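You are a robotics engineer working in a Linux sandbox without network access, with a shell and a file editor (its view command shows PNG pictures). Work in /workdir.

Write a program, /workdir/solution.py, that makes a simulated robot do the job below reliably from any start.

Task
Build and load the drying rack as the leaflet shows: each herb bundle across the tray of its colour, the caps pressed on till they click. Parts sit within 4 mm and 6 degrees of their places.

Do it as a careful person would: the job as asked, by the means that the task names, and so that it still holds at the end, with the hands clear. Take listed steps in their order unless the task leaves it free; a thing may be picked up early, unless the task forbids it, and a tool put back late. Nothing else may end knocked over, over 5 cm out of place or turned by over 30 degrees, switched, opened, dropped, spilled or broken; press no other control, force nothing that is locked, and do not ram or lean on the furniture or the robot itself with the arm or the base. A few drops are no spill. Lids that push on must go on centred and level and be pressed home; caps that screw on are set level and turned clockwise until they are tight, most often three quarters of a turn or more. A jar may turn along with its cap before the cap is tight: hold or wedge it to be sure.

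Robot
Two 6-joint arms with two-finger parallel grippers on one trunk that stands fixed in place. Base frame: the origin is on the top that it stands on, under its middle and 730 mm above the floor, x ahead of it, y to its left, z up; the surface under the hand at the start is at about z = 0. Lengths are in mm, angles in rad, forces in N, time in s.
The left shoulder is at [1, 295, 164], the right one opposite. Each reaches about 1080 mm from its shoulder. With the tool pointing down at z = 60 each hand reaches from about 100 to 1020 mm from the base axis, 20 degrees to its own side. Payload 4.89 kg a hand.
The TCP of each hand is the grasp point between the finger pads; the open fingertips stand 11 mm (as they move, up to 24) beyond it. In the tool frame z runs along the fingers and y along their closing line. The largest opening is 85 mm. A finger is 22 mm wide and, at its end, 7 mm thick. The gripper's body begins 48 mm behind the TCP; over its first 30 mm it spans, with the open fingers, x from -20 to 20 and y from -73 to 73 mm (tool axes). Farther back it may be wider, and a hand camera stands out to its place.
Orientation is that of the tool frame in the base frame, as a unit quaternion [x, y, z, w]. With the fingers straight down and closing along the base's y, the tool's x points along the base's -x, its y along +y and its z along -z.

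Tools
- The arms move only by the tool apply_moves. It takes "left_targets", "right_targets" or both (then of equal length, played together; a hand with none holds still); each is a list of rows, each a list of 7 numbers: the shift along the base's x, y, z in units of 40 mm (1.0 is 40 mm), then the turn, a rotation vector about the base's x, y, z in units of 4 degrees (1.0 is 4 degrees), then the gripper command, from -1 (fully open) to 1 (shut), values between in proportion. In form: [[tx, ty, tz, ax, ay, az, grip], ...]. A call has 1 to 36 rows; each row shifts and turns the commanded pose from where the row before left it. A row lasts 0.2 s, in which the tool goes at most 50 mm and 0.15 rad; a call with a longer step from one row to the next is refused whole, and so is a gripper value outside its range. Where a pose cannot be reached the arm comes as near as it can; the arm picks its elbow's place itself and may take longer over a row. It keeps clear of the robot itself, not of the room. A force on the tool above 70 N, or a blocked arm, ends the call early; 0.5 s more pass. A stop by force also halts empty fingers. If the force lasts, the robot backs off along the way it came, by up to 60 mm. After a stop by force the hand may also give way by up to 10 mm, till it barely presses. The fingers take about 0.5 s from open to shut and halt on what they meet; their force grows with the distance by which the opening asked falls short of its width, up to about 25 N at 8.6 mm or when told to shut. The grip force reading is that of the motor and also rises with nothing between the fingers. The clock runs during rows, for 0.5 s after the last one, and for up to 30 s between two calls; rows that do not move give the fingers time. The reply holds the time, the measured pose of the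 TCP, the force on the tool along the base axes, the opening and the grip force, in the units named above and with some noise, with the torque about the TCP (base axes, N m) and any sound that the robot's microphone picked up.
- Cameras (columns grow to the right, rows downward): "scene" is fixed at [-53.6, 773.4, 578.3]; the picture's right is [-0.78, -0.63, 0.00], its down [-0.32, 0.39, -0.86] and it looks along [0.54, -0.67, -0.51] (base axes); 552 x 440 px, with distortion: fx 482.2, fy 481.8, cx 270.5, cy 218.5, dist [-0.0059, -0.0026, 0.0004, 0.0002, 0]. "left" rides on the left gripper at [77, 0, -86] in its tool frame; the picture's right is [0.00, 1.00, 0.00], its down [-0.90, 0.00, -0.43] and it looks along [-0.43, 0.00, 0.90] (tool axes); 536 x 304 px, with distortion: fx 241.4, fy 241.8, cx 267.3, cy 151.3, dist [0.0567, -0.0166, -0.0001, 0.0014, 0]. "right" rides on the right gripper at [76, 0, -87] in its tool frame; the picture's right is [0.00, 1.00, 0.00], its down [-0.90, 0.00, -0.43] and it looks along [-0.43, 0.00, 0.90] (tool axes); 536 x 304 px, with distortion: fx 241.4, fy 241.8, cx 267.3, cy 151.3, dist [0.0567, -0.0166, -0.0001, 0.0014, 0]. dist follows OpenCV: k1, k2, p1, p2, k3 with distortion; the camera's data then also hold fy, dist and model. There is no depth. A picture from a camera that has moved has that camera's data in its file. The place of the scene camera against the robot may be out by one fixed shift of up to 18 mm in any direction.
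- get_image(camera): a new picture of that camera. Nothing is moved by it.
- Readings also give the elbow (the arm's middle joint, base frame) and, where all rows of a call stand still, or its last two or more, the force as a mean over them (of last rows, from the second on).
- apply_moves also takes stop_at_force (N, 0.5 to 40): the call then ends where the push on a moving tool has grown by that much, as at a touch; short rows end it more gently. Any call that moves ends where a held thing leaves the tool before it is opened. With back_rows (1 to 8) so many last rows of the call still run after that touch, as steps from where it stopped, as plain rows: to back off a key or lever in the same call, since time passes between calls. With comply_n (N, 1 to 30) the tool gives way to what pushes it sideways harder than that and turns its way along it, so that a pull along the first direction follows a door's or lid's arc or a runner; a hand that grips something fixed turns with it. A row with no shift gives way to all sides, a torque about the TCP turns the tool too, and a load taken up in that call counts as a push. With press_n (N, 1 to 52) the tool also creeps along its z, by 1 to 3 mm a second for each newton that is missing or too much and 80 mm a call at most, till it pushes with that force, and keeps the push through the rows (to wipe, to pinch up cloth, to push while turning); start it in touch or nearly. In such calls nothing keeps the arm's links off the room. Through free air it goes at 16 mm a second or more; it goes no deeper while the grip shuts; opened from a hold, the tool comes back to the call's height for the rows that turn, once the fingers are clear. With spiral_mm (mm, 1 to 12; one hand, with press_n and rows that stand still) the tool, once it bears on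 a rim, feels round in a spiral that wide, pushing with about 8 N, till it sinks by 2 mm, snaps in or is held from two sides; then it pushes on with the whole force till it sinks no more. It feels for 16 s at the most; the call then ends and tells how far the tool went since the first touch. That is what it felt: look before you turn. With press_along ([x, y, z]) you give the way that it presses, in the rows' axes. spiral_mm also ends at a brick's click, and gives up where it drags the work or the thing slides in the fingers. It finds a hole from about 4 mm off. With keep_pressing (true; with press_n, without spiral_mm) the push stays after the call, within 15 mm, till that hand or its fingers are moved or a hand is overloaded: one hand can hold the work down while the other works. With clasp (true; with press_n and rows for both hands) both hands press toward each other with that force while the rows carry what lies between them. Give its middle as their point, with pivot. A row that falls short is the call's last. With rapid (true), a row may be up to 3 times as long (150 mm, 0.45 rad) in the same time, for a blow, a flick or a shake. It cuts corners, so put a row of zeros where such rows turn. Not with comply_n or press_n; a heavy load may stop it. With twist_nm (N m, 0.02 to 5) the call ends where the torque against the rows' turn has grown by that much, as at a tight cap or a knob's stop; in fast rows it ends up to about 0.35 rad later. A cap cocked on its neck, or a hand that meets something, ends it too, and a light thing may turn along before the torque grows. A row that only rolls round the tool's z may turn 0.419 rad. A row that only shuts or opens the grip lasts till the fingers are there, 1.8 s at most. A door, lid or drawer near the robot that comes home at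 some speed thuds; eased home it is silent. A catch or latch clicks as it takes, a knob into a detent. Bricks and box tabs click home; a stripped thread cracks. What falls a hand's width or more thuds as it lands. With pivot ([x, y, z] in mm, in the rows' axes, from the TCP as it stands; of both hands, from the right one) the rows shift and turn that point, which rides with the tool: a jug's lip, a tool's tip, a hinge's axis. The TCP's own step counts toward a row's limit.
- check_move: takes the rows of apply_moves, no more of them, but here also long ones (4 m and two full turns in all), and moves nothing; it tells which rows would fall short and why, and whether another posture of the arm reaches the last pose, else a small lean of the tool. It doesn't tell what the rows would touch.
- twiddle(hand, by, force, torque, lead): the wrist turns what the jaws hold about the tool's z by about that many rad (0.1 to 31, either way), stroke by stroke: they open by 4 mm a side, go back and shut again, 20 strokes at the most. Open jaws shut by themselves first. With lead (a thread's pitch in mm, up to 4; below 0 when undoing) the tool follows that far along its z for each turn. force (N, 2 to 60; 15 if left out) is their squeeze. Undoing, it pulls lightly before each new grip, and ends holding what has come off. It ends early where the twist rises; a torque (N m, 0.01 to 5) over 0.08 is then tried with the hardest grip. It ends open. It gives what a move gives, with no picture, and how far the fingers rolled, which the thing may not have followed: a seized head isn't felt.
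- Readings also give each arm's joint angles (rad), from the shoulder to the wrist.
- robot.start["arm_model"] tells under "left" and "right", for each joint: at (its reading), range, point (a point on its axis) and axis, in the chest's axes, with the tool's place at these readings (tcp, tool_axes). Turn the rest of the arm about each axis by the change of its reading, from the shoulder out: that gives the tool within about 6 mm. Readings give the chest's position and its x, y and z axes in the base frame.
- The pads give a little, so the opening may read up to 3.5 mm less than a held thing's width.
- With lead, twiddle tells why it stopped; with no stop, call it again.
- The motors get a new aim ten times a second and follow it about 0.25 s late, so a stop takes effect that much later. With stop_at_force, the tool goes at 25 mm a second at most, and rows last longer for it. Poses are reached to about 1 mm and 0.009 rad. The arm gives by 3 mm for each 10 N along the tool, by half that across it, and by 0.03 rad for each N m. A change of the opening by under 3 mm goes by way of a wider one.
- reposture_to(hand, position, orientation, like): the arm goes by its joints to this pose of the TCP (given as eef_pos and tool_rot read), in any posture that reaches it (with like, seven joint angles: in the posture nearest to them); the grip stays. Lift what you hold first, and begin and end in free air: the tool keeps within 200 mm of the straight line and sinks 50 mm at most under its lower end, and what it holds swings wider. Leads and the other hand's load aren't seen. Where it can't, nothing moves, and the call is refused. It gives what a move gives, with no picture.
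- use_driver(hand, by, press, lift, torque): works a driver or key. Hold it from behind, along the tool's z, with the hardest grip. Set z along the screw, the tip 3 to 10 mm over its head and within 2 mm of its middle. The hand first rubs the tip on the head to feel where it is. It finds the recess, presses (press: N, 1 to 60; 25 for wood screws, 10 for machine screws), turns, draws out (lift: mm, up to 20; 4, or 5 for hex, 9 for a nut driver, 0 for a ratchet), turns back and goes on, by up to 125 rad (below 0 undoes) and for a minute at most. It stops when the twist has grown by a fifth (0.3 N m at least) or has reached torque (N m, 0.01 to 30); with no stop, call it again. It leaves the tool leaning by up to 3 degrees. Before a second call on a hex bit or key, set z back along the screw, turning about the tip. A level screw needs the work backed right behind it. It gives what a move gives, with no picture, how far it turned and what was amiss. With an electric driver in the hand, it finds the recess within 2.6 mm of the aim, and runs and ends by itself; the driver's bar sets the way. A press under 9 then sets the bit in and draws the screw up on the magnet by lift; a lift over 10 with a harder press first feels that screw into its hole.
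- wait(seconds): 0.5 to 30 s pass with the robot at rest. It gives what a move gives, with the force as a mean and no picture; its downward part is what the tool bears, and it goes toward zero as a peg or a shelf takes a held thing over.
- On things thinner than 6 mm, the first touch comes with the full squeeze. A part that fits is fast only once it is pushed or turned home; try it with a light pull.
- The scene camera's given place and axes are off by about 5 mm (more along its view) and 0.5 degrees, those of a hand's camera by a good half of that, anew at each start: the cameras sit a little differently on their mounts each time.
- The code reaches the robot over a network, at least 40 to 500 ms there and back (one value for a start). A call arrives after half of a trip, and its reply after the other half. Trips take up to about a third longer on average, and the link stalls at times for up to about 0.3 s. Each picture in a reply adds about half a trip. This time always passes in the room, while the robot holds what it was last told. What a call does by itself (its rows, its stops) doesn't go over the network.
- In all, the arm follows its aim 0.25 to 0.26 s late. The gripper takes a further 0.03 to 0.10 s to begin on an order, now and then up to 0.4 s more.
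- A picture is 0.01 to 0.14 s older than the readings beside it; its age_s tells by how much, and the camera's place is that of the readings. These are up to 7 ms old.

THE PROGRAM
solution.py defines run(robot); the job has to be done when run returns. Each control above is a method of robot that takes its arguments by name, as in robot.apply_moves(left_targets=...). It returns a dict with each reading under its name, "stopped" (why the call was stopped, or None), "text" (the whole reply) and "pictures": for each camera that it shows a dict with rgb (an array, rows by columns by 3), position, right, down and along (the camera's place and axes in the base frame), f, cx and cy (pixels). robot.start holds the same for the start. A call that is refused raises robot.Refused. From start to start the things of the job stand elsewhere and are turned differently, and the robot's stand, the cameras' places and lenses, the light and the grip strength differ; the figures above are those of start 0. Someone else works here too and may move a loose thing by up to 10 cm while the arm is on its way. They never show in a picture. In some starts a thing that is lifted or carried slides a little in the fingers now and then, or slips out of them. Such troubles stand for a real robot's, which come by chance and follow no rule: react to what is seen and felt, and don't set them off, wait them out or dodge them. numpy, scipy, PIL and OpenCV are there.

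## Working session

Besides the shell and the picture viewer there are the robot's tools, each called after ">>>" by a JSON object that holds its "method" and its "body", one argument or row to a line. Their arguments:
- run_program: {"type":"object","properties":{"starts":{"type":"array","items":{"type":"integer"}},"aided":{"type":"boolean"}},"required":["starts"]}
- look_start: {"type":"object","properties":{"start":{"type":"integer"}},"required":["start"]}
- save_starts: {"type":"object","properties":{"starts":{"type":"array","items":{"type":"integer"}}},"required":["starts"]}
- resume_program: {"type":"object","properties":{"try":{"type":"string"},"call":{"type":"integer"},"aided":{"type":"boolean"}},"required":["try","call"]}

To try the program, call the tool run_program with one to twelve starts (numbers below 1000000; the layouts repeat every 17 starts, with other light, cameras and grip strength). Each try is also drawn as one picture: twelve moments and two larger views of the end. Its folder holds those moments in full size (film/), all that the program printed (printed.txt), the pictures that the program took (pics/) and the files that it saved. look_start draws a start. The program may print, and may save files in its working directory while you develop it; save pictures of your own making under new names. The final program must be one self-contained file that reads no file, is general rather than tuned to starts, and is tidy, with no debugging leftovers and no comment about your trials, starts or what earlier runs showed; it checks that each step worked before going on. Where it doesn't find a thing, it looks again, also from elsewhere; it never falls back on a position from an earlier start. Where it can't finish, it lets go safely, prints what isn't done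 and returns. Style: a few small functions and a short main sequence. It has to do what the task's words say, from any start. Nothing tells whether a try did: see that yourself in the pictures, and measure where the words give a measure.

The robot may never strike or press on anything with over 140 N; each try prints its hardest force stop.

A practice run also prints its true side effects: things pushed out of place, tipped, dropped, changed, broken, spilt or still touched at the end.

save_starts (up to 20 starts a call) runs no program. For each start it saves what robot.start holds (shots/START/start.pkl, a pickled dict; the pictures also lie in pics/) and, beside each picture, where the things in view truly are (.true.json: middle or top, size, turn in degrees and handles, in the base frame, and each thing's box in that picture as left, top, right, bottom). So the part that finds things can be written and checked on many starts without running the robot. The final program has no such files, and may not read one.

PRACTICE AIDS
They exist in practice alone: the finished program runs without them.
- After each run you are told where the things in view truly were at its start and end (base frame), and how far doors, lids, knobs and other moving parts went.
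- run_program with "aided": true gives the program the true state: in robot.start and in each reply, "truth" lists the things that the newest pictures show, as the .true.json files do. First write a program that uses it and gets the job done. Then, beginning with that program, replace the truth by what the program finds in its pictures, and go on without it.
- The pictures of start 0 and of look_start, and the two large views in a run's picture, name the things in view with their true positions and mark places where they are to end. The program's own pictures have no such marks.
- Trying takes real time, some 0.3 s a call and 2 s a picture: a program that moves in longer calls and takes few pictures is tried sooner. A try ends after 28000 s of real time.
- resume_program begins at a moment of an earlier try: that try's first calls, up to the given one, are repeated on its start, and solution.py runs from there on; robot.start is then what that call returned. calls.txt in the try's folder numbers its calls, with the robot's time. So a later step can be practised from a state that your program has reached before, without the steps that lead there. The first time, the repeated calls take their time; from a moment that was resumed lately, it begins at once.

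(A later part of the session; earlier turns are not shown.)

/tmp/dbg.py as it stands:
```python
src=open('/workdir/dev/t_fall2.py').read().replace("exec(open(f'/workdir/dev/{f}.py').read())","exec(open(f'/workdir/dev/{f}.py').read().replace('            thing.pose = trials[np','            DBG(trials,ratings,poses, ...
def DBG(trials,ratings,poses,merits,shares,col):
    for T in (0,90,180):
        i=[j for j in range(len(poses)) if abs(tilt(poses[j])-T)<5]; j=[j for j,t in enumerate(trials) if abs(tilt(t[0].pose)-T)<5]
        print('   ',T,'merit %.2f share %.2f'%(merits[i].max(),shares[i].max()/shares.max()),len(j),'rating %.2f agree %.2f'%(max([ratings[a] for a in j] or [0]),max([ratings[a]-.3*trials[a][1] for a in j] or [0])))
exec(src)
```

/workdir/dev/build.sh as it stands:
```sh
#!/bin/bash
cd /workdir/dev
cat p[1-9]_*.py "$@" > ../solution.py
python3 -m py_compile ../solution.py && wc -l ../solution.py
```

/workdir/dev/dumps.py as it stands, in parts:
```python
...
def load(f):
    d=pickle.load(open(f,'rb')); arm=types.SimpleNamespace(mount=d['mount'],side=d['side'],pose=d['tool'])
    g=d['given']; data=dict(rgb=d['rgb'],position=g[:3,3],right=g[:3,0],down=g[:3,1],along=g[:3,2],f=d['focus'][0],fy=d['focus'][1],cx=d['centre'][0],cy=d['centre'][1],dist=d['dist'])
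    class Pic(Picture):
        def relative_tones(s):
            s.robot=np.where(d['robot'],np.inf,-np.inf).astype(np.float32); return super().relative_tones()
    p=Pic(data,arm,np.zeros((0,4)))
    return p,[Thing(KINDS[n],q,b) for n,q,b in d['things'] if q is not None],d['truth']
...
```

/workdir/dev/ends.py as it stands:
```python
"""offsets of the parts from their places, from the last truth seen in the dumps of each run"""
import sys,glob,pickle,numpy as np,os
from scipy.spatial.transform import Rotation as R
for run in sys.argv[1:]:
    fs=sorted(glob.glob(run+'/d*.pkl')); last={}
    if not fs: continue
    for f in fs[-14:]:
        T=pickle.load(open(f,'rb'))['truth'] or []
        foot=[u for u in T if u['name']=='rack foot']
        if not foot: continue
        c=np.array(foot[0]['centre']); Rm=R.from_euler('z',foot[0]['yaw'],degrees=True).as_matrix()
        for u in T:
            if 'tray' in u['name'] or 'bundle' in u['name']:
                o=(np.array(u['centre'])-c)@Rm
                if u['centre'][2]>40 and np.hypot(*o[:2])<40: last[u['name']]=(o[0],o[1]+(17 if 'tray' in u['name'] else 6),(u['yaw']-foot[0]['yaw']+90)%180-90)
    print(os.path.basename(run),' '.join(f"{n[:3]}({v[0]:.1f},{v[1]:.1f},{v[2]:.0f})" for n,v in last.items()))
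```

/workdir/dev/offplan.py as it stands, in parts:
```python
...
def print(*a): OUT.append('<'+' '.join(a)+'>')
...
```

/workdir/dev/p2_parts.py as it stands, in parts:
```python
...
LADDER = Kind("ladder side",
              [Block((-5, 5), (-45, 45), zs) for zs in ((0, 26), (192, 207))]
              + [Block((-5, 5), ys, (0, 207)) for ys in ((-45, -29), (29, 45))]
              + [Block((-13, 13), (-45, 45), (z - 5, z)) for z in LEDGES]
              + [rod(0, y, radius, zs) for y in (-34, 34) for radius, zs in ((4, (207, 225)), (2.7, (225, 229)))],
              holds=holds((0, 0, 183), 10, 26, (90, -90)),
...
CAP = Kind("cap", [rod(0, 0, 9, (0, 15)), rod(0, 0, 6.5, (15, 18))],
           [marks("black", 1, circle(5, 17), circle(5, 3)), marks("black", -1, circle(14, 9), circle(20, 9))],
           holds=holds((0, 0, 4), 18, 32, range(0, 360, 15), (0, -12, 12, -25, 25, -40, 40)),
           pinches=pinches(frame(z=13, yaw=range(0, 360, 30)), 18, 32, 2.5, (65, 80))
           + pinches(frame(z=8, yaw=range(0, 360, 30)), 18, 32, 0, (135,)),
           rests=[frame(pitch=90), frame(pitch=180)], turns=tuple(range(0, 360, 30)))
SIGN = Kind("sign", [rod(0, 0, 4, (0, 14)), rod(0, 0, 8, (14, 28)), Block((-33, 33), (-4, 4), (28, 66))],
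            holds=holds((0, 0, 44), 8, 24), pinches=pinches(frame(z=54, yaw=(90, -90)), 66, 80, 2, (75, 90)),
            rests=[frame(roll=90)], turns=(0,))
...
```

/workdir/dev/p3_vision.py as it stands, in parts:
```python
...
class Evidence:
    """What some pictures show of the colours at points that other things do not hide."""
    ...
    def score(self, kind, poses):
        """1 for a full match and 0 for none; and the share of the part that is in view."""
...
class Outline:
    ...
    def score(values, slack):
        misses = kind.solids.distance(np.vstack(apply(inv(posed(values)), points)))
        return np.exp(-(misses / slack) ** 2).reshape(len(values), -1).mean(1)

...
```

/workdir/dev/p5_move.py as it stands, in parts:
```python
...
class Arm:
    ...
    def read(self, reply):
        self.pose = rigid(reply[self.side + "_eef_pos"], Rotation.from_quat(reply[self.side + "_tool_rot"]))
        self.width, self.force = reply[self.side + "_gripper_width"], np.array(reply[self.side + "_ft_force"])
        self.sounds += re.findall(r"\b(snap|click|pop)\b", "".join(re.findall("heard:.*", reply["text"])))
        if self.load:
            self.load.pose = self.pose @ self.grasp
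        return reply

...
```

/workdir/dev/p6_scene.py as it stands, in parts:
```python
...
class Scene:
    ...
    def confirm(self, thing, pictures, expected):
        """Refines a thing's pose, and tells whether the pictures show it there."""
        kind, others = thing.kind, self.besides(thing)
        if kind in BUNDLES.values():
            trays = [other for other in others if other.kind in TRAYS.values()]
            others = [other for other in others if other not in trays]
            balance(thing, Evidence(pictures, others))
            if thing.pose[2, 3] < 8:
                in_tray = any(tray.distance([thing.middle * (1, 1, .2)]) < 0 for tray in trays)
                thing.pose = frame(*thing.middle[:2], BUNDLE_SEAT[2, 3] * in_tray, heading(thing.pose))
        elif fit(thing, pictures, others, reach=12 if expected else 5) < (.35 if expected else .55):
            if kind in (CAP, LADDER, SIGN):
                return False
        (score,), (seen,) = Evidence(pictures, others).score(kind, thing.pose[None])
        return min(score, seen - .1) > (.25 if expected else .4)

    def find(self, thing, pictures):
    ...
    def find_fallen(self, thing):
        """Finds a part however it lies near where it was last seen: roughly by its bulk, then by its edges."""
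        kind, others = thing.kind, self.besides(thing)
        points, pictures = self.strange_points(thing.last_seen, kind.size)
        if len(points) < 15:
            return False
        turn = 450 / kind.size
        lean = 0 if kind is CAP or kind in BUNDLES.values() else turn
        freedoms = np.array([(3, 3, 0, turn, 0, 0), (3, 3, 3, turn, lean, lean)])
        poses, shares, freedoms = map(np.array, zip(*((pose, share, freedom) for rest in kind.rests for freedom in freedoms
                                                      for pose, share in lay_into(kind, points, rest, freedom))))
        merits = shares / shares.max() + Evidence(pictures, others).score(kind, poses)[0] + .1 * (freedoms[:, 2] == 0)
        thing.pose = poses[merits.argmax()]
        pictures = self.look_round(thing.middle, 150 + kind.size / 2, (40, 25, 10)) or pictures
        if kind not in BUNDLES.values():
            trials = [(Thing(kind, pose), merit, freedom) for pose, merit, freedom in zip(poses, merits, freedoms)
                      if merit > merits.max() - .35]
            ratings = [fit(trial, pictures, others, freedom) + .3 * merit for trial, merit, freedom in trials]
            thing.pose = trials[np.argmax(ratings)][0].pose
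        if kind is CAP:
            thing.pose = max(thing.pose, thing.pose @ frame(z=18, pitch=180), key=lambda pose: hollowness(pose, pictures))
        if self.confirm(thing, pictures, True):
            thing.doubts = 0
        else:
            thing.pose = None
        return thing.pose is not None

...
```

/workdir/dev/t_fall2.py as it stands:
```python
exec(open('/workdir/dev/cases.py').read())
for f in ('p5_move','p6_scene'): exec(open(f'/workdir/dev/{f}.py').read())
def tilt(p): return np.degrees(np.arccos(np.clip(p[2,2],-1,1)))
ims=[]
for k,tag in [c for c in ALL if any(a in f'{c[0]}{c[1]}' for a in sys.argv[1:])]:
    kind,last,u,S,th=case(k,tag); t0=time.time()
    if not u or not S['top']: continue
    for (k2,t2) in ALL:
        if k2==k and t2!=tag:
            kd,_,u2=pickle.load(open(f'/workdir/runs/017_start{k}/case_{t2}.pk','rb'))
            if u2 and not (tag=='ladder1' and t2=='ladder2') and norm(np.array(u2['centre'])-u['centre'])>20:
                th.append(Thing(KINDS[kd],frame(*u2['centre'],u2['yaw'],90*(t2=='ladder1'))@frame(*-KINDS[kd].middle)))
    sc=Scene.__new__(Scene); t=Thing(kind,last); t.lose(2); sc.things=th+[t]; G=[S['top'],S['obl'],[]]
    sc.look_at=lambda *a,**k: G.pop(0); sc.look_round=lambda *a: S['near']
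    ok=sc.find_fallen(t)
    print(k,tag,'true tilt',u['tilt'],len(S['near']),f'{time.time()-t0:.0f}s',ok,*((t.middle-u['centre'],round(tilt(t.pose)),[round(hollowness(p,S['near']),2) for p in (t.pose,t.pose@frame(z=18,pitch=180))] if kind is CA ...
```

```bash
cd /workdir/dev; cat cases.py | head -40; nproc; timeout 550 python3 /tmp/dbg.py cap 2>&1 | head -80
```

```text
exec(open('/workdir/dev/dumps.py').read())
KINDS['guard']=Kind('guard',[Block((0,1),(0,1),(0,1))],loose=False)
def case(k,tag,run='017'):
    r=f'/workdir/runs/{run}_start{k}'; S={}
    for key in ('top','obl','near'):
        L=[load(f) for f in sorted(glob.glob(f'{r}/d*_{tag}_{key}.pkl'))]; S[key]=[l[0] for l in L]
        if L: th=[t for t in L[0][1] if t.kind.name!='guard']
    n,last,u=pickle.load(open(f'{r}/case_{tag}.pk','rb'))
    return KINDS[n],last,u,S,th
ALL=[(int(f.split('start')[1].split('/')[0]),f.split('case_')[1][:-3]) for f in sorted(glob.glob('/workdir/runs/017_*/case_*.pk'))]
2
    0 merit 1.32 share 0.85 24 rating 1.02 agree 0.64
    90 merit 1.30 share 1.00 5 rating 1.15 agree 0.76
    180 merit 1.25 share 0.82 24 rating 1.10 agree 0.73
11 cap3 true tilt 90 4 3s True [-1.1  2.5  0. ] 90 [np.float32(0.1), np.float32(0.54)]
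    0 merit 1.89 share 0.97 24 rating 1.42 agree 0.86
    90 merit 1.36 share 1.00 0 rating 0.00 agree 0.00
    180 merit 1.79 share 0.96 24 rating 1.45 agree 0.96
13 cap1 true tilt 0 2 2s True [ 1.2  1.1 -2.2] 0 [np.float64(0.25), np.float32(-0.01)]
    0 merit 1.48 share 0.86 17 rating 0.96 agree 0.55
    90 merit 1.63 share 1.00 9 rating 1.12 agree 0.63
    180 merit 1.53 share 0.83 18 rating 1.02 agree 0.58
6 cap3 true tilt 88 4 3s True [0.3 0.7 0. ] 90 [np.float32(0.48), np.float32(0.3)]
    0 merit 1.58 share 0.86 24 rating 1.12 agree 0.67
    90 merit 1.33 share 1.00 2 rating 0.99 agree 0.59
    180 merit 1.67 share 0.85 24 rating 1.26 agree 0.79
9 cap1 true tilt 88 3 2s True [ 0.6  0.4 -1.5] 0 [np.float64(0.25), np.float32(0.05)]
    0 merit 1.72 share 0.80 23 rating 1.12 agree 0.62
    90 merit 1.45 share 1.00 6 rating 1.19 agree 0.76
    180 merit 1.74 share 0.80 24 rating 1.27 agree 0.75
9 cap2 true tilt 88 0 2s True [ 4.  -1.7  0. ] 0 [np.float64(0.25), np.float64(0.25)]
    0 merit 0.99 share 0.88 24 rating 1.17 agree 0.88
    90 merit 1.09 share 1.00 24 rating 1.03 agree 0.74
    180 merit 1.06 share 0.91 24 rating 1.27 agree 0.96
9 cap3 true tilt 180 4 3s False
```

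```bash
cd /workdir/dev; python3 - <<'E'
s=open('p6_scene.py').read()
s=s.replace("""        merits = shares / shares.max() + Evidence(pictures, others).score(kind, poses)[0] + .1 * (freedoms[:, 2] == 0)
""","""        colours = Evidence(pictures, others).score(kind, poses)[0] * (kind is not CAP)
        merits = shares / shares.max() + colours + .1 * (freedoms[:, 2] == 0)
""")
s=s.replace("""            if kind in (CAP, LADDER, SIGN):
                return False
""","""            if kind in (CAP, LADDER, SIGN):
                return False
        elif not thing.upright:
            return True
""")
s=s.replace("+ .3 * merit for trial","+ .5 * merit for trial")
open('p6_scene.py','w').write(s)
E
sed -i 's/-\.3\*trials/-.5*trials/' /tmp/dbg.py; timeout 550 python3 /tmp/dbg.py cap 2>&1 | head -80; timeout 300 python3 t_fall2.py lad rail tray bun 2>&1 | head -40
```

```text
    0 merit 0.85 share 0.85 24 rating 1.06 agree 0.64
    90 merit 1.00 share 1.00 24 rating 1.22 agree 0.76
    180 merit 0.82 share 0.82 24 rating 1.14 agree 0.73
11 cap3 true tilt 90 4 3s True [-1.1  2.5  0. ] 90 [np.float32(0.09), np.float32(0.54)]
    0 merit 0.97 share 0.97 24 rating 1.33 agree 0.85
    90 merit 1.03 share 1.00 24 rating 1.25 agree 0.75
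    180 merit 0.96 share 0.96 24 rating 1.42 agree 0.95
13 cap1 true tilt 0 2 3s True [ 1.2  1.1 -2.2] 0 [np.float64(0.25), np.float32(-0.01)]
    0 merit 0.96 share 0.86 24 rating 1.02 agree 0.54
    90 merit 1.10 share 1.00 24 rating 1.11 agree 0.63
    180 merit 0.89 share 0.83 24 rating 1.01 agree 0.60
6 cap3 true tilt 88 4 3s True [  59.9 -162.     0. ] 90 [np.float32(0.42), np.float64(0.25)]
    0 merit 0.97 share 0.87 24 rating 1.12 agree 0.68
    90 merit 1.10 share 1.00 24 rating 1.32 agree 0.85
    180 merit 0.94 share 0.86 24 rating 1.20 agree 0.77
9 cap1 true tilt 88 3 3s True [ 0.3 -0.7  0.2] 90 [np.float32(0.07), np.float32(0.27)]
    0 merit 0.90 share 0.83 24 rating 1.07 agree 0.63
    90 merit 1.07 share 1.00 24 rating 1.29 agree 0.76
    180 merit 0.90 share 0.81 24 rating 1.19 agree 0.75
9 cap2 true tilt 88 0 2s True [2.6 0.9 0. ] 90 [np.float64(0.25), np.float64(0.25)]
    0 merit 0.89 share 0.89 24 rating 1.32 agree 0.88
    90 merit 1.00 share 1.00 24 rating 1.22 agree 0.72
    180 merit 0.91 share 0.91 24 rating 1.41 agree 0.96
9 cap3 true tilt 180 4 3s True [ 1.  -1.2  0.1] 180 [np.float32(0.73), np.float64(0.25)]
11 bundle true tilt 0 3 2s True [-0.   0.4  0. ] 0 
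11 ladder1 true tilt 15 4 5s True [ 0.3 -0.2  0.1] 15 
11 rail1 true tilt 0 4 3s True [-0.1  0.3  0.1] 2 
13 bundle true tilt 180 4 1s True [1.2 1.2 0. ] 0 
13 ladder1 true tilt 0 4 7s False
13 rail1 true tilt 0 4 2s True [0.3 0.1 0. ] 0 
13 tray true tilt 0 4 2s True [-0.1  0.1  1.8] 2 
6 rail1 true tilt 0 4 3s True [ 0.3 -0.7  0. ] 0 
9 bundle true tilt 0 4 2s True [-0.3 -0.3  0. ] 0 
9 ladder1 true tilt 90 3 6s True [-0.1  0.5 -0.3] 90 
9 ladder2 true tilt 102 3 5s True [ 0.5 -1.3  0.1] 102 
9 rail1 true tilt 0 4 2s True [ 0.4 -0.1  0. ] 0 
9 tray true tilt 0 4 2s True [ 0.5 -0.7  0. ] 0 
```

```bash
cd /workdir/dev; python3 - <<'E'
s=open('p6_scene.py').read()
s=s.replace("""        colours = Evidence(pictures, others).score(kind, poses)[0] * (kind is not CAP)
""","""        colours = np.minimum(Evidence(pictures, others).score(kind, poses)[0], .2 if kind is CAP else 1)
""")
open('p6_scene.py','w').write(s)
E
timeout 550 python3 /tmp/dbg.py cap 2>&1 | head -80; ./build.sh hook.py hook2.py
```

```text
    0 merit 1.05 share 0.85 24 rating 1.16 agree 0.64
    90 merit 1.13 share 1.00 24 rating 1.32 agree 0.76
    180 merit 1.02 share 0.82 24 rating 1.24 agree 0.73
11 cap3 true tilt 90 4 3s True [-1.1  2.5  0. ] 90 [np.float32(0.09), np.float32(0.54)]
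    0 merit 1.17 share 0.97 24 rating 1.43 agree 0.85
    90 merit 1.23 share 1.00 24 rating 1.35 agree 0.75
    180 merit 1.16 share 0.96 24 rating 1.52 agree 0.95
13 cap1 true tilt 0 2 2s True [ 1.2  1.1 -2.2] 0 [np.float64(0.25), np.float32(-0.01)]
    0 merit 1.16 share 0.86 24 rating 1.12 agree 0.54
    90 merit 1.26 share 1.00 24 rating 1.21 agree 0.63
    180 merit 1.09 share 0.83 24 rating 1.11 agree 0.60
6 cap3 true tilt 88 4 3s True [  59.9 -162.     0. ] 90 [np.float32(0.42), np.float64(0.25)]
    0 merit 1.17 share 0.87 24 rating 1.22 agree 0.68
    90 merit 1.30 share 1.00 24 rating 1.42 agree 0.85
    180 merit 1.14 share 0.86 24 rating 1.30 agree 0.77
9 cap1 true tilt 88 3 3s True [ 0.3 -0.7  0.2] 90 [np.float32(0.07), np.float32(0.27)]
    0 merit 1.10 share 0.83 24 rating 1.17 agree 0.63
    90 merit 1.27 share 1.00 24 rating 1.39 agree 0.76
    180 merit 1.10 share 0.81 24 rating 1.29 agree 0.75
9 cap2 true tilt 88 0 2s True [2.6 0.9 0. ] 90 [np.float64(0.25), np.float64(0.25)]
    0 merit 1.01 share 0.89 24 rating 1.38 agree 0.88
    90 merit 0.99 share 1.00 24 rating 1.22 agree 0.72
    180 merit 1.03 share 0.91 24 rating 1.47 agree 0.96
9 cap3 true tilt 180 4 3s True [ 0.9 -1.3  0.1] 180 [np.float32(0.73), np.float64(0.25)]
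1778 ../solution.py
```

```bash
cd /workdir/dev; python3 - <<'E'
import pickle,glob
for f in sorted(glob.glob('/workdir/runs/017_start6/case_*.pk')):
    n,last,u=pickle.load(open(f,'rb')); print(f[-16:],n,last[:3,3].round(),u and (u['centre'],u['tilt']))
f=sorted(glob.glob('/workdir/runs/017_start6/d*_cap3_top.pkl'))[0]
d=pickle.load(open(f,'rb'))
print([(n,p[:3,3].round().tolist()) for n,p,b in d['things'] if p is not None and n=='cap'])
print([(u['name'],u['centre'],u['tilt']) for u in d['truth'] if 'cap' in u['name']])
E
```

```text
rt6/case_cap1.pk cap [ 564. -306.   80.] []
rt6/case_cap2.pk cap [ 496. -310.   74.] []
rt6/case_cap3.pk cap [ 306. -200.   72.] ([334.0, -152.0, 9.0], 88)
t6/case_rail1.pk top rail [437. 326.  74.] ([451.0, 323.0, 6.0], 0)
[('cap', [263.0, -367.0, 0.0])]
[('dowel cap', [334.0, -152.0, 9.0], 88), ('dowel cap', [263.0, -367.0, 9.0], 0)]
```

>>> {"method": "run_program", "body": {
  "starts": [0,6,15,16,14,12],
  "aided": true
}}

```text
start 0: the program ran to its end; ended at 1349 s after 804 calls; force stops 0; side effects: none; picture: runs/018_start0/film.png
truly, at the start (base frame, mm): rack foot middle [437.0, -48.0, 16.0], turned 75.0 degrees; ladder side middle [438.0, 187.0, 121.0], turned -90.0 degrees; top rail middle [377.0, 424.0, 6.0], turned -94.0 degrees; ladder side middle [438.0, 123.0, 121.0], turned -90.0 degrees; top rail middle [619.0, 373.0, 6.0], turned -136.0 degrees; green drying tray middle [256.0, -213.0, 12.0], turned -171.0 degrees; mint bundle middle [454.0, -323.0, 9.0], turned 164.0 degrees; yellow drying tray middle [250.0, 349.0, 12.0], turned -171.0 degrees; chamomile bundle middle [628.0, -336.0, 9.0], turned 23.0 degrees; red drying tray middle [258.0, -484.0, 12.0], turned 48.0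 degrees; rose bundle middle [410.0, -223.0, 9.0], turned 111.0 degrees; purple drying tray middle [197.0, -36.0, 12.0], turned -158.0 degrees; lavender bundle middle [565.0, -459.0, 9.0], turned -166.0 degrees; drying sign middle [438.0, 253.0, 54.0], turned 0.0 degrees; dowel cap middle [479.0, -263.0, 9.0], turned -155.0 degrees; dowel cap middle [326.0, -99.0, 9.0], turned -72.0 degrees
truly, at the end (base frame, mm): rack foot middle [420.0, -51.0, 16.0], turned -105.0 degrees; ladder side middle [402.0, -120.0, 121.0], turned -105.0 degrees; top rail middle [453.0, -61.0, 219.0], turned -105.0 degrees; ladder side middle [440.0, 17.0, 121.0], turned -105.0 degrees; top rail middle [387.0, -43.0, 219.0], turned -105.0 degrees; green drying tray middle [405.0, -48.0, 58.0], turned -105.0 degrees; mint bundle middle [414.0, -50.0, 59.0], turned -106.0 degrees; yellow drying tray middle [405.0, -48.0, 100.0], turned -105.0 degrees; chamomile bundle middle [416.0, -53.0, 101.0], turned 76.0 degrees; red drying tray middle [405.0, -46.0, 142.0], turned -105.0 degrees; rose bundle middle [417.0, -50.0, 143.0], turned -107.0 degrees; purple drying tray middle [406.0, -47.0, 184.0], turned -105.0 degrees; lavender bundle middle [418.0, -50.0, 185.0], turned -106.0 degrees; drying sign middle [453.0, -61.0, 246.0], turned -105.0 degrees; dowel cap middle [435.0, -129.0, 234.0], turned -127.0 degrees; dowel cap middle [407.0, 26.0, 234.0], turned -100.0 degrees
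Trying again: the fingers did not get the chamomile bundle
The rack is built and loaded.

start 6: the program ran to its end; ended at 1595 s after 1006 calls; force stops 0; side effects: none; picture: runs/018_start6/film.png
truly, at the start (base frame, mm): rack foot middle [429.0, -95.0, 16.0], turned 85.0 degrees; ladder side middle [438.0, 137.0, 121.0], turned -90.0 degrees; top rail middle [424.0, 329.0, 6.0], turned -103.0 degrees; ladder side middle [438.0, 73.0, 121.0], turned -90.0 degrees; top rail middle [592.0, 357.0, 6.0], turned 103.0 degrees; green drying tray middle [166.0, -199.0, 12.0], turned 81.0 degrees; mint bundle middle [347.0, -324.0, 9.0], turned 94.0 degrees; yellow drying tray middle [251.0, 374.0, 12.0], turned 52.0 degrees; chamomile bundle middle [425.0, -426.0, 9.0], turned -172.0 degrees; red drying tray middle [204.0, -516.0, 12.0], turned -93.0 degrees; rose bundle middle [181.0, -361.0, 9.0], turned -5.0 degrees; purple drying tray middle [207.0, 49.0, 12.0], turned -139.0 degrees; lavender bundle middle [561.0, -538.0, 9.0], turned 74.0 degrees; drying sign middle [438.0, 203.0, 54.0], turned 0.0 degrees; dowel cap middle [299.0, -209.0, 9.0], turned -121.0 degrees; dowel cap middle [263.0, -367.0, 9.0], turned -7.0 degrees
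truly, at the end (base frame, mm): rack foot middle [412.0, -90.0, 16.0], turned 167.0 degrees; ladder side middle [342.0, -75.0, 121.0], turned -13.0 degrees; top rail middle [420.0, -56.0, 219.0], turned -13.0 degrees; ladder side middle [481.0, -106.0, 121.0], turned -13.0 degrees; top rail middle [404.0, -123.0, 219.0], turned 167.0 degrees; green drying tray middle [414.0, -74.0, 58.0], turned 167.0 degrees; mint bundle middle [411.0, -85.0, 59.0], turned 168.0 degrees; yellow drying tray middle [251.0, 374.0, 12.0], turned 52.0 degrees; chamomile bundle middle [328.0, 199.0, 9.0], turned -99.0 degrees; rose bundle middle [181.0, -361.0, 9.0], turned -5.0 degrees; purple drying tray middle [207.0, 49.0, 12.0], turned -139.0 degrees; lavender bundle middle [561.0, -538.0, 9.0], turned 74.0 degrees; drying sign middle [438.0, 203.0, 54.0], turned 0.0 degrees; dowel cap middle [488.0, -72.0, 234.0], turned -113.0 degrees; dowel cap middle [350.0, -41.0, 234.0], turned -18.0 degrees; dowel cap middle [473.0, -139.0, 234.0], turned 22.0 degrees
Trying again: the yellow tray is not where it was
Trying again: the yellow tray is not where it was
Trying again: the yellow tray is not where it was
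Trying again: the yellow tray is not where it was
Trying again: the yellow tray is not where it was
Not finished, because the yellow tray is not where it was. Not in place: yellow tray, red tray, purple tray, chamomile bundle, rose bundle, lavender bundle, sign.

start 15: the program ran to its end; ended at 1318 s after 769 calls; force stops 0; side effects: none; picture: runs/018_start15/film.png
truly, at the start (base frame, mm): rack foot middle [408.0, -76.0, 16.0], turned 82.0 degrees; ladder side middle [438.0, 137.0, 121.0], turned -90.0 degrees; top rail middle [193.0, 131.0, 6.0], turned -176.0 degrees; ladder side middle [438.0, 73.0, 121.0], turned -90.0 degrees; top rail middle [511.0, 343.0, 6.0], turned 166.0 degrees; green drying tray middle [240.0, -246.0, 12.0], turned -87.0 degrees; mint bundle middle [323.0, -397.0, 9.0], turned -84.0 degrees; yellow drying tray middle [189.0, 274.0, 12.0], turned -39.0 degrees; chamomile bundle middle [449.0, -305.0, 9.0], turned -99.0 degrees; red drying tray middle [259.0, -540.0, 12.0], turned 167.0 degrees; rose bundle middle [388.0, -295.0, 9.0], turned -90.0 degrees; purple drying tray middle [205.0, -13.0, 12.0], turned 32.0 degrees; lavender bundle middle [418.0, -543.0, 9.0], turned -134.0 degrees; drying sign middle [438.0, 203.0, 54.0], turned 0.0 degrees; dowel cap middle [443.0, -215.0, 9.0], turned -30.0 degrees; dowel cap middle [589.0, -381.0, 9.0], turned 77.0 degrees
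truly, at the end (base frame, mm): rack foot middle [386.0, -75.0, 16.0], turned 157.0 degrees; ladder side middle [320.0, -48.0, 121.0], turned -23.0 degrees; top rail middle [398.0, -45.0, 219.0], turned 157.0 degrees; ladder side middle [451.0, -103.0, 121.0], turned -23.0 degrees; top rail middle [372.0, -107.0, 219.0], turned 157.0 degrees; green drying tray middle [391.0, -60.0, 58.0], turned 157.0 degrees; mint bundle middle [386.0, -69.0, 59.0], turned 157.0 degrees; yellow drying tray middle [392.0, -60.0, 100.0], turned 157.0 degrees; chamomile bundle middle [387.0, -71.0, 101.0], turned -23.0 degrees; red drying tray middle [391.0, -61.0, 142.0], turned 157.0 degrees; rose bundle middle [387.0, -71.0, 143.0], turned -24.0 degrees; purple drying tray middle [391.0, -62.0, 184.0], turned 157.0 degrees; lavender bundle middle [387.0, -70.0, 185.0], turned -24.0 degrees; drying sign middle [371.0, -108.0, 246.0], turned 157.0 degrees; dowel cap middle [333.0, -17.0, 234.0], turned 8.0 degrees; dowel cap middle [307.0, -80.0, 234.0], turned 64.0 degrees
Trying again: the fingers did not get the lavender bundle
The rack is built and loaded.

start 16: the program ran to its end; ended at 3032 s after 1874 calls; force stops 0; side effects: none; picture: runs/018_start16/film.png
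truly, at the start (base frame, mm): rack foot middle [427.0, -24.0, 16.0], turned 91.0 degrees; ladder side middle [438.0, 187.0, 121.0], turned -90.0 degrees; top rail middle [514.0, 349.0, 6.0], turned 150.0 degrees; ladder side middle [438.0, 123.0, 121.0], turned -90.0 degrees; top rail middle [346.0, 373.0, 6.0], turned -48.0 degrees; green drying tray middle [241.0, -221.0, 12.0], turned 26.0 degrees; mint bundle middle [479.0, -368.0, 9.0], turned -89.0 degrees; yellow drying tray middle [280.0, 202.0, 12.0], turned -93.0 degrees; chamomile bundle middle [461.0, -228.0, 9.0], turned 106.0 degrees; red drying tray middle [203.0, -437.0, 12.0], turned 74.0 degrees; rose bundle middle [382.0, -240.0, 9.0], turned -85.0 degrees; purple drying tray middle [208.0, 1.0, 12.0], turned -80.0 degrees; lavender bundle middle [384.0, -456.0, 9.0], turned -72.0 degrees; drying sign middle [438.0, 253.0, 54.0], turned 0.0 degrees; dowel cap middle [408.0, -376.0, 9.0], turned -91.0 degrees; dowel cap middle [311.0, -444.0, 9.0], turned 73.0 degrees
truly, at the end (base frame, mm): rack foot middle [403.0, -25.0, 16.0], turned 167.0 degrees; ladder side middle [334.0, -9.0, 121.0], turned -13.0 degrees; top rail middle [411.0, 9.0, 219.0], turned 167.0 degrees; ladder side middle [472.0, -41.0, 121.0], turned -13.0 degrees; top rail middle [395.0, -57.0, 219.0], turned -13.0 degrees; green drying tray middle [408.0, -9.0, 58.0], turned 167.0 degrees; mint bundle middle [406.0, -19.0, 59.0], turned -13.0 degrees; yellow drying tray middle [407.0, -10.0, 100.0], turned 167.0 degrees; chamomile bundle middle [400.0, -20.0, 101.0], turned -13.0 degrees; red drying tray middle [503.0, -411.0, 12.0], turned 171.0 degrees; rose bundle middle [504.0, -410.0, 13.0], turned -6.0 degrees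; purple drying tray middle [208.0, 1.0, 12.0], turned -80.0 degrees; lavender bundle middle [384.0, -456.0, 9.0], turned -72.0 degrees; drying sign middle [438.0, 253.0, 54.0], turned 0.0 degrees; dowel cap middle [480.0, -8.0, 234.0], turned -105.0 degrees; dowel cap middle [342.0, 25.0, 234.0], turned 95.0 degrees
Trying again: the ladder side does not go in
Trying again: the ladder side does not go in
Trying again: the fingers did not get the cap
Trying again: the fingers did not get the chamomile bundle
Trying again: the fingers did not get the chamomile bundle
Trying again: the fingers did not get the chamomile bundle
Trying again: the fingers did not get the rose bundle
Trying again: the fingers did not get the rose bundle
Trying again: the fingers did not get the rose bundle
Trying again: the fingers did not get the rose bundle
Trying again: the fingers did not get the rose bundle
Not finished, because the rose bundle slipped out of the fingers. Not in place: red tray, purple tray, rose bundle, lavender bundle, sign.

start 14: the program ran to its end; ended at 891 s after 548 calls; force stops 0; side effects: none; picture: runs/018_start14/film.png
truly, at the start (base frame, mm): rack foot middle [406.0, -63.0, 16.0], turned 173.0 degrees; ladder side middle [438.0, 137.0, 121.0], turned -90.0 degrees; top rail middle [559.0, 334.0, 6.0], turned 87.0 degrees; ladder side middle [438.0, 73.0, 121.0], turned -90.0 degrees; top rail middle [327.0, 321.0, 6.0], turned 94.0 degrees; mint bundle middle [592.0, -358.0, 9.0], turned -8.0 degrees; yellow drying tray middle [193.0, 226.0, 12.0], turned 136.0 degrees; chamomile bundle middle [499.0, -316.0, 9.0], turned -87.0 degrees; red drying tray middle [234.0, -516.0, 12.0], turned 127.0 degrees; rose bundle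 middle [379.0, -223.0, 9.0], turned -112.0 degrees; lavender bundle middle [483.0, -436.0, 9.0], turned 180.0 degrees; drying sign middle [438.0, 203.0, 54.0], turned 0.0 degrees; dowel cap middle [437.0, 35.0, 9.0], turned -103.0 degrees; dowel cap middle [503.0, -503.0, 9.0], turned -159.0 degrees; dowel cap middle [447.0, -200.0, 9.0], turned 148.0 degrees; dowel cap middle [596.0, -479.0, 9.0], turned 148.0 degrees
truly, at the end (base frame, mm): rack foot middle [406.0, -63.0, 16.0], turned 173.0 degrees; ladder side middle [335.0, -55.0, 121.0], turned -7.0 degrees; top rail middle [410.0, -29.0, 219.0], turned 173.0 degrees; ladder side middle [476.0, -71.0, 121.0], turned -7.0 degrees; top rail middle [401.0, -97.0, 219.0], turned 174.0 degrees; green drying tray middle [215.0, -274.0, 12.0], turned 9.0 degrees; mint bundle middle [592.0, -358.0, 9.0], turned -8.0 degrees; yellow drying tray middle [193.0, 226.0, 12.0], turned 136.0 degrees; chamomile bundle middle [499.0, -316.0, 9.0], turned -87.0 degrees; red drying tray middle [234.0, -516.0, 12.0], turned 127.0 degrees; rose bundle middle [379.0, -223.0, 9.0], turned -112.0 degrees; purple drying tray middle [199.0, -125.0, 12.0], turned 1.0 degrees; lavender bundle middle [483.0, -436.0, 9.0], turned 180.0 degrees; drying sign middle [438.0, 203.0, 54.0], turned 0.0 degrees; dowel cap middle [437.0, 35.0, 9.0], turned -103.0 degrees; dowel cap middle [481.0, -37.0, 234.0], turned 148.0 degrees
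Trying again: the cap is not where it was
Trying again: the cap is not where it was
Trying again: the cap is out of reach
Trying again: the cap is out of reach
Trying again: the cap is out of reach
Trying again: the cap is out of reach
Not finished, because the cap is out of reach. Not in place: green tray, yellow tray, red tray, purple tray, mint bundle, chamomile bundle, rose bundle, lavender bundle, cap, sign.

start 12: the program ran to its end; ended at 783 s after 442 calls; force stops 0; side effects: none; picture: runs/018_start12/film.png
truly, at the start (base frame, mm): rack foot middle [401.0, 26.0, 16.0], turned -96.0 degrees; ladder side middle [438.0, 237.0, 121.0], turned -90.0 degrees; top rail middle [576.0, 492.0, 6.0], turned -173.0 degrees; ladder side middle [438.0, 173.0, 121.0], turned -90.0 degrees; top rail middle [599.0, 316.0, 6.0], turned -162.0 degrees; green drying tray middle [199.0, 75.0, 12.0], turned -86.0 degrees; mint bundle middle [281.0, -151.0, 9.0], turned 0.0 degrees; yellow drying tray middle [267.0, 461.0, 12.0], turned 58.0 degrees; chamomile bundle middle [580.0, -269.0, 9.0], turned 106.0 degrees; red drying tray middle [317.0, -408.0, 12.0], turned -37.0 degrees; rose bundle middle [432.0, -242.0, 9.0], turned -116.0 degrees; purple drying tray middle [245.0, 252.0, 12.0], turned -15.0 degrees; lavender bundle middle [526.0, -416.0, 9.0], turned 62.0 degrees; drying sign middle [438.0, 303.0, 54.0], turned 0.0 degrees; dowel cap middle [415.0, -133.0, 9.0], turned -134.0 degrees; dowel cap middle [511.0, -235.0, 9.0], turned 107.0 degrees
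truly, at the end (base frame, mm): rack foot middle [401.0, 26.0, 16.0], turned -96.0 degrees; ladder side middle [393.0, -45.0, 121.0], turned -96.0 degrees; top rail middle [367.0, 29.0, 219.0], turned -97.0 degrees; ladder side middle [409.0, 97.0, 121.0], turned -96.0 degrees; top rail middle [435.0, 22.0, 219.0], turned 84.0 degrees; green drying tray middle [199.0, 75.0, 12.0], turned -86.0 degrees; mint bundle middle [281.0, -151.0, 9.0], turned 0.0 degrees; yellow drying tray middle [267.0, 461.0, 12.0], turned 58.0 degrees; chamomile bundle middle [580.0, -269.0, 9.0], turned 106.0 degrees; red drying tray middle [317.0, -408.0, 12.0], turned -37.0 degrees; rose bundle middle [432.0, -242.0, 9.0], turned -116.0 degrees; purple drying tray middle [245.0, 252.0, 12.0], turned -15.0 degrees; lavender bundle middle [526.0, -416.0, 9.0], turned 62.0 degrees; drying sign middle [438.0, 303.0, 54.0], turned 0.0 degrees; dowel cap middle [119.0, -143.0, 9.0], turned 16.0 degrees; dowel cap middle [427.0, -49.0, 234.0], turned -112.0 degrees
Trying again: the cap is not where it was
Trying again: the right arm did not get through: stopped in row 9 (right hand): the arm was blocked; the commanded pose is now the measured one
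Trying again: the right arm did not get through: stopped in row 9 (right hand): the arm was blocked; the commanded pose is now the measured one
Trying again: the right arm did not get through: stopped in row 8 (right hand): the arm was blocked; the commanded pose is now the measured one
Trying again: the right arm did not get through: stopped in row 9 (right hand): the arm was blocked; the commanded pose is now the measured one
Not finished, because the cap is not where it was. Not in place: green tray, yellow tray, red tray, purple tray, mint bundle, chamomile bundle, rose bundle, lavender bundle, cap, sign.
```

```bash
cd /workdir/runs; python3 ../dev/ends.py 018_*; grep -n "PRINT" 018_start6/log.txt | head -3; n=$(grep -n "PRINT" 018_start6/log.txt | head -1 | cut -d: -f1); sed -n "$((n-14)),$((n+6))p" 018_start6/log.txt | cut -c1-220; echo; n=$(grep -n "PRINT" 018_start0/log.txt | head -1 | cut -d: -f1); sed -n "$((n-18)),$((n+22))p" 018_start0/log.txt | cut -c1-220
```

```text
018_start0 gre(1.0,1.7,0) min(0.6,-0.1,-1) yel(2.0,2.0,0) cha(3.0,2.7,1) red(-0.9,1.2,0) ros(-0.2,2.8,-2) pur(-0.2,2.4,0) lav(-0.4,3.8,-1)
018_start12 
018_start14 
018_start15 gre(1.3,1.2,0) min(2.3,0.5,0) yel(0.3,0.8,0) cha(0.6,1.9,0) red(0.9,2.2,0) ros(0.6,1.9,-1) pur(0.5,3.1,0) lav(1.0,1.0,-1)
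018_start16 gre(-1.3,0.3,0) min(-1.6,-0.5,0) yel(-0.5,1.5,0) cha(4.0,1.8,0)
018_start6 gre(1.7,1.0,0) min(2.1,1.4,1)
111:[425 735s] PRINT Trying again: the yellow tray is not where it was
119:[479 824s] PRINT Trying again: the yellow tray is not where it was
131:[649 1069s] PRINT Trying again: the yellow tray is not where it was
[349 599s]   grasp green tray right [  -0.   -57.3   26.5  -90.    18.  -180. ] w 15.7
[355 622s]   load 0.53 [ 0.3  0.7 -0.1 -0.  -0.1 -0.4] err [-0.9 -0.7 -0.3] yaw 0.4 tilt 1/0 w 15.7 d026_load
[358 630s]   touch 2 False [  1.  -32.3  55.9   0.3   0.1  -0.2] [ 1.  -0.3  0. ] 15.7
[359 631s]   touch 3 True [  0.7 -31.2  45.6   0.3   0.1  -0.2] [0.3 0.8 0.4] 15.7
[370 645s]   grasp green tray right [  -0.   -61.3   27.9  -90.    26.  -180. ] w 15.6
[371 646s]   touch 5 False [  1.4 -13.2  46.4   0.2  -0.1  -0.6] [ 0.6  2.  -0.4] 15.6
[381 657s]   rack 0.57 [0.1 1.6 0.3] err [-0.6  0.2 -0. ] yaw 0.5 tilt 0/0 d027_rack
[381 657s] STATE 381_load_tray_yellow
[384 665s]   find chamomile bundle 1 OK [0.82, 1.0] 0.38 [ 426.4 -424.8    0.  -171.4] err [ 1.4  1.2 -0. ] yaw 0.6 tilt 0/0 d028_find
[392 676s]   grasp chamomile bundle right [ -6.1   0.   28.5 180.   15.  180. ] w 32.2
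[401 695s]   touch 3 True [ 147.7 -249.2    0.4   92.6    0.1    0.2] [-0.8  0.3  1.4] 32.2
[410 716s]   find chamomile bundle 1 OK [0.71, 1.0] 0.38 [321.7 184.    0.  -99.6] err [0.7 0.  0. ] yaw 0.4 tilt 0/0 d029_find
[421 730s]   grasp chamomile bundle left [-16.6   0.   27.4  -0.  -45.  180. ] w 31.9
[425 735s]   find yellow tray 1 NO [0.43, 0.42] 0.37 [252.6 373.2   0.   51.5] err [ 1.6 -0.8 -0. ] yaw -0.5 tilt 0/0 d030_find
[425 735s] PRINT Trying again: the yellow tray is not where it was
[426 737s]    reply: the left upper arm leant on something, up to 9 N
[426 737s]   touch 8 True [ 263.7 -424.6   82.1   64.4    0.7    0.1] [-0.1 -0.3 -1.2] 31.9
[430 746s]   touch 3 True [ 146.3 -248.3    1.8   92.8    0.2    0.2] [ 0.6 -1.1 -0.1] 31.9
[463 795s]   rack 0.6 [-0.1  0.2 -0.1] err [-0.6 -0.1 -0. ] yaw 0.4 tilt 0/0 d031_rack
[467 808s]   find chamomile bundle 1 OK [0.76, 1.0] 0.28 [323.3 184.8   0.  -99.3] err [1.3 0.8 0. ] yaw -0.3 tilt 0/0 d032_find
[475 818s]   grasp chamomile bundle left [-16.6   0.   27.4  -0.  -45.  180. ] w 31.9

[368 622s]   find mint bundle 1 OK [0.96, 1.0] 0.39 [ 255.  -222.4    4.  -169.9] err [0.  0.6 0. ] yaw 1.1 tilt 0/0 d024_find
[371 627s]   rack 0.55 [ 0.6  0.5 -0.5] err [ 2.1 -0.4  0. ] yaw -0.2 tilt 0/0 d025_rack
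[374 632s]   find green tray 1 OK [0.76, 0.93] 0.28 [ 254.6 -214.2    0.  -170.4] err [ 1.6 -1.2  0. ] yaw 0.6 tilt 0/0 d026_find
[385 646s]   grasp green tray right [  -0.   -57.3   26.5  -90.    18.  -180. ] w 16.2
[390 661s]   load 0.55 [-0.3  0.5 -3.5  0.1 -0.  -4.7] err [ 2.2 -0.4 -3.3] yaw -0.4 tilt 5/0 w 16.2 d027_load
[395 671s]   touch 2 False [ -0.2 -30.9  57.6  -0.1   0.5   0.2] [-0.7 -0.1 -1.2] 16.2
[396 672s]   touch 3 False [  0.6 -31.2  45.9  -0.2   0.4   0.2] [ 0.5 -0.6 -1.3] 16.2
[408 688s]   grasp green tray right [  -0.   -61.3   27.9  -90.    26.  -180. ] w 16.2
[409 690s]   touch 5 False [  0.1 -13.3  47.   -0.2   0.2  -0.1] [-2.6 -0.2  1.6] 16.2
[418 699s]   rack 0.56 [-0.2  1.2 -0. ] err [ 2.3 -0.5  0. ] yaw -0.2 tilt 0/0 d028_rack
[418 699s] STATE 418_load_tray_yellow
[424 714s]   find yellow tray 1 OK [0.79, 0.76] 0.21 [ 249.9  348.7    0.  -170.4] err [-0.1 -0.3  0. ] yaw 0.6 tilt 0/0 d029_find
[432 726s]   grasp yellow tray left [ -61.     6.    29.5   90.     0.  -180. ] w 6.0
[439 738s]   touch 3 True [-413.5  -58.2    0.6  -70.6   -0.3    0.2] [ 0.4 -0.2  0.4] 6.0
[446 756s]   find chamomile bundle 1 OK [0.83, 1.0] 0.21 [ 629.2 -335.4    0.  -156.3] err [ 1.2  0.6 -0. ] yaw 0.7 tilt 0/0 d030_find
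[454 768s]   grasp chamomile bundle right [  0.    0.   26.5 180.    0.  180. ] w 31.9
[461 789s]   touch 3 True [ -62.9 -220.1   -0.2  -73.5   -0.1    0.1] [-0.9  0.5  1.1] 31.9
[469 808s]   find chamomile bundle 1 OK [0.7, 1.0] 0.21 [ 220.4   67.4    0.  -178.7] err [-0.6 -0.6  0. ] yaw 0.3 tilt 0/0 d031_find
[481 825s] PRINT Trying again: the fingers did not get the chamomile bundle
[512 872s]   rack 0.57 [ 0.1 -0.9  0.4] err [ 1.5 -0.4  0. ] yaw 0.2 tilt 0/0 d032_rack
[516 883s]   find chamomile bundle 1 OK [0.64, 1.0] 0.21 [ 282.6   70.1    0.  -178.5] err [-0.4  0.1  0. ] yaw 0.5 tilt 0/0 d033_find
[525 896s]   grasp chamomile bundle left [  0.    0.   26.5  -0.    0.  180. ] w 31.8
[529 902s]   find yellow tray 1 OK [0.52, 0.74] 0.31 [ 468.7  364.3    0.  -176.4] err [-0.3 -0.7  0. ] yaw -0.4 tilt 0/0 d034_find
[534 910s]   touch 3 True [-405.4  -51.9    3.7  -71.4    0.    -0.3] [0.1 0.4 0.1] 31.8
[536 912s]   touch 4 False [-400.8  -62.5    3.8  -71.4    0.    -0.3] [-0.2  0.2 -0.2] 31.8
[540 917s]   touch 3 True [-403.3  -54.4    3.7  -71.4    0.2   -0.5] [-0.3 -0.8  0.6] 31.8
[546 923s]   find yellow tray 1 OK [0.56, 0.94] 0.48 [ 466.8  364.7    0.  -176.3] err [-0.2 -0.3  0. ] yaw -0.3 tilt 0/0 d035_find
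[546 923s]   find chamomile bundle 1 OK [0.82, 1.0] 0.48 [ 467.   353.4    4.  -175.4] err [-1.  -0.6  0. ] yaw 0.6 tilt 0/0 d036_find
[549 929s]   rack 0.56 [ 0.7 -0.5 -0.5] err [ 0.8 -0.9  0. ] yaw -0.3 tilt 0/0 d037_rack
[552 936s]   find yellow tray 1 OK [0.82, 0.93] 0.4 [ 467.2  363.7    0.  -176.1] err [ 0.2 -1.3  0. ] yaw -0.1 tilt 0/0 d038_find
[557 945s]   grasp yellow tray left [  -0.   -57.3   26.5  -90.    18.  -180. ] w 15.7
[563 965s]   load 0.64 [ 0.  -0.9 -0.3 -0.  -0.   0.2] err [ 0.5 -0.2 -0. ] yaw -0.5 tilt 0/0 w 15.7 d039_load
[567 974s]   touch 2 False [  1.1 -30.1  97.3  -0.1  -0.1   0.2] [ 0.8  0.5 -0.4] 15.7
[568 975s]   touch 3 False [ -0.1 -30.1  88.2  -0.2   0.    0.4] [ 0.9 -0.6  0.9] 15.7
[580 991s]   grasp yellow tray left [  -0.   -61.3   27.9  -90.    26.  -180. ] w 15.4
[581 993s]   touch 5 False [ -0.4 -12.7  89.6  -0.2   0.   -0.1] [-3.2  1.1 -0.6] 15.4
[591 1003s]   rack 0.58 [-0.2  3.1  0. ] err [ 0.9 -0.5  0. ] yaw -0.3 tilt 0/0 d040_rack
[591 1003s] STATE 591_load_tray_red
[596 1017s]   find red tray 1 OK [0.89, 0.92] 0.25 [ 260.4 -482.6    0.    47.7] err [ 2.4  1.4 -0. ] yaw -0.3 tilt 0/0 d041_find
[605 1029s]   grasp red tray right [  61.    -0.1   31.5   90.   -15.  -180. ] w 6.1
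[613 1045s]   touch 3 True [288.  125.5   0.1 -61.9  -0.1  -0.2] [-2.4  1.7  6.4] 6.1
```

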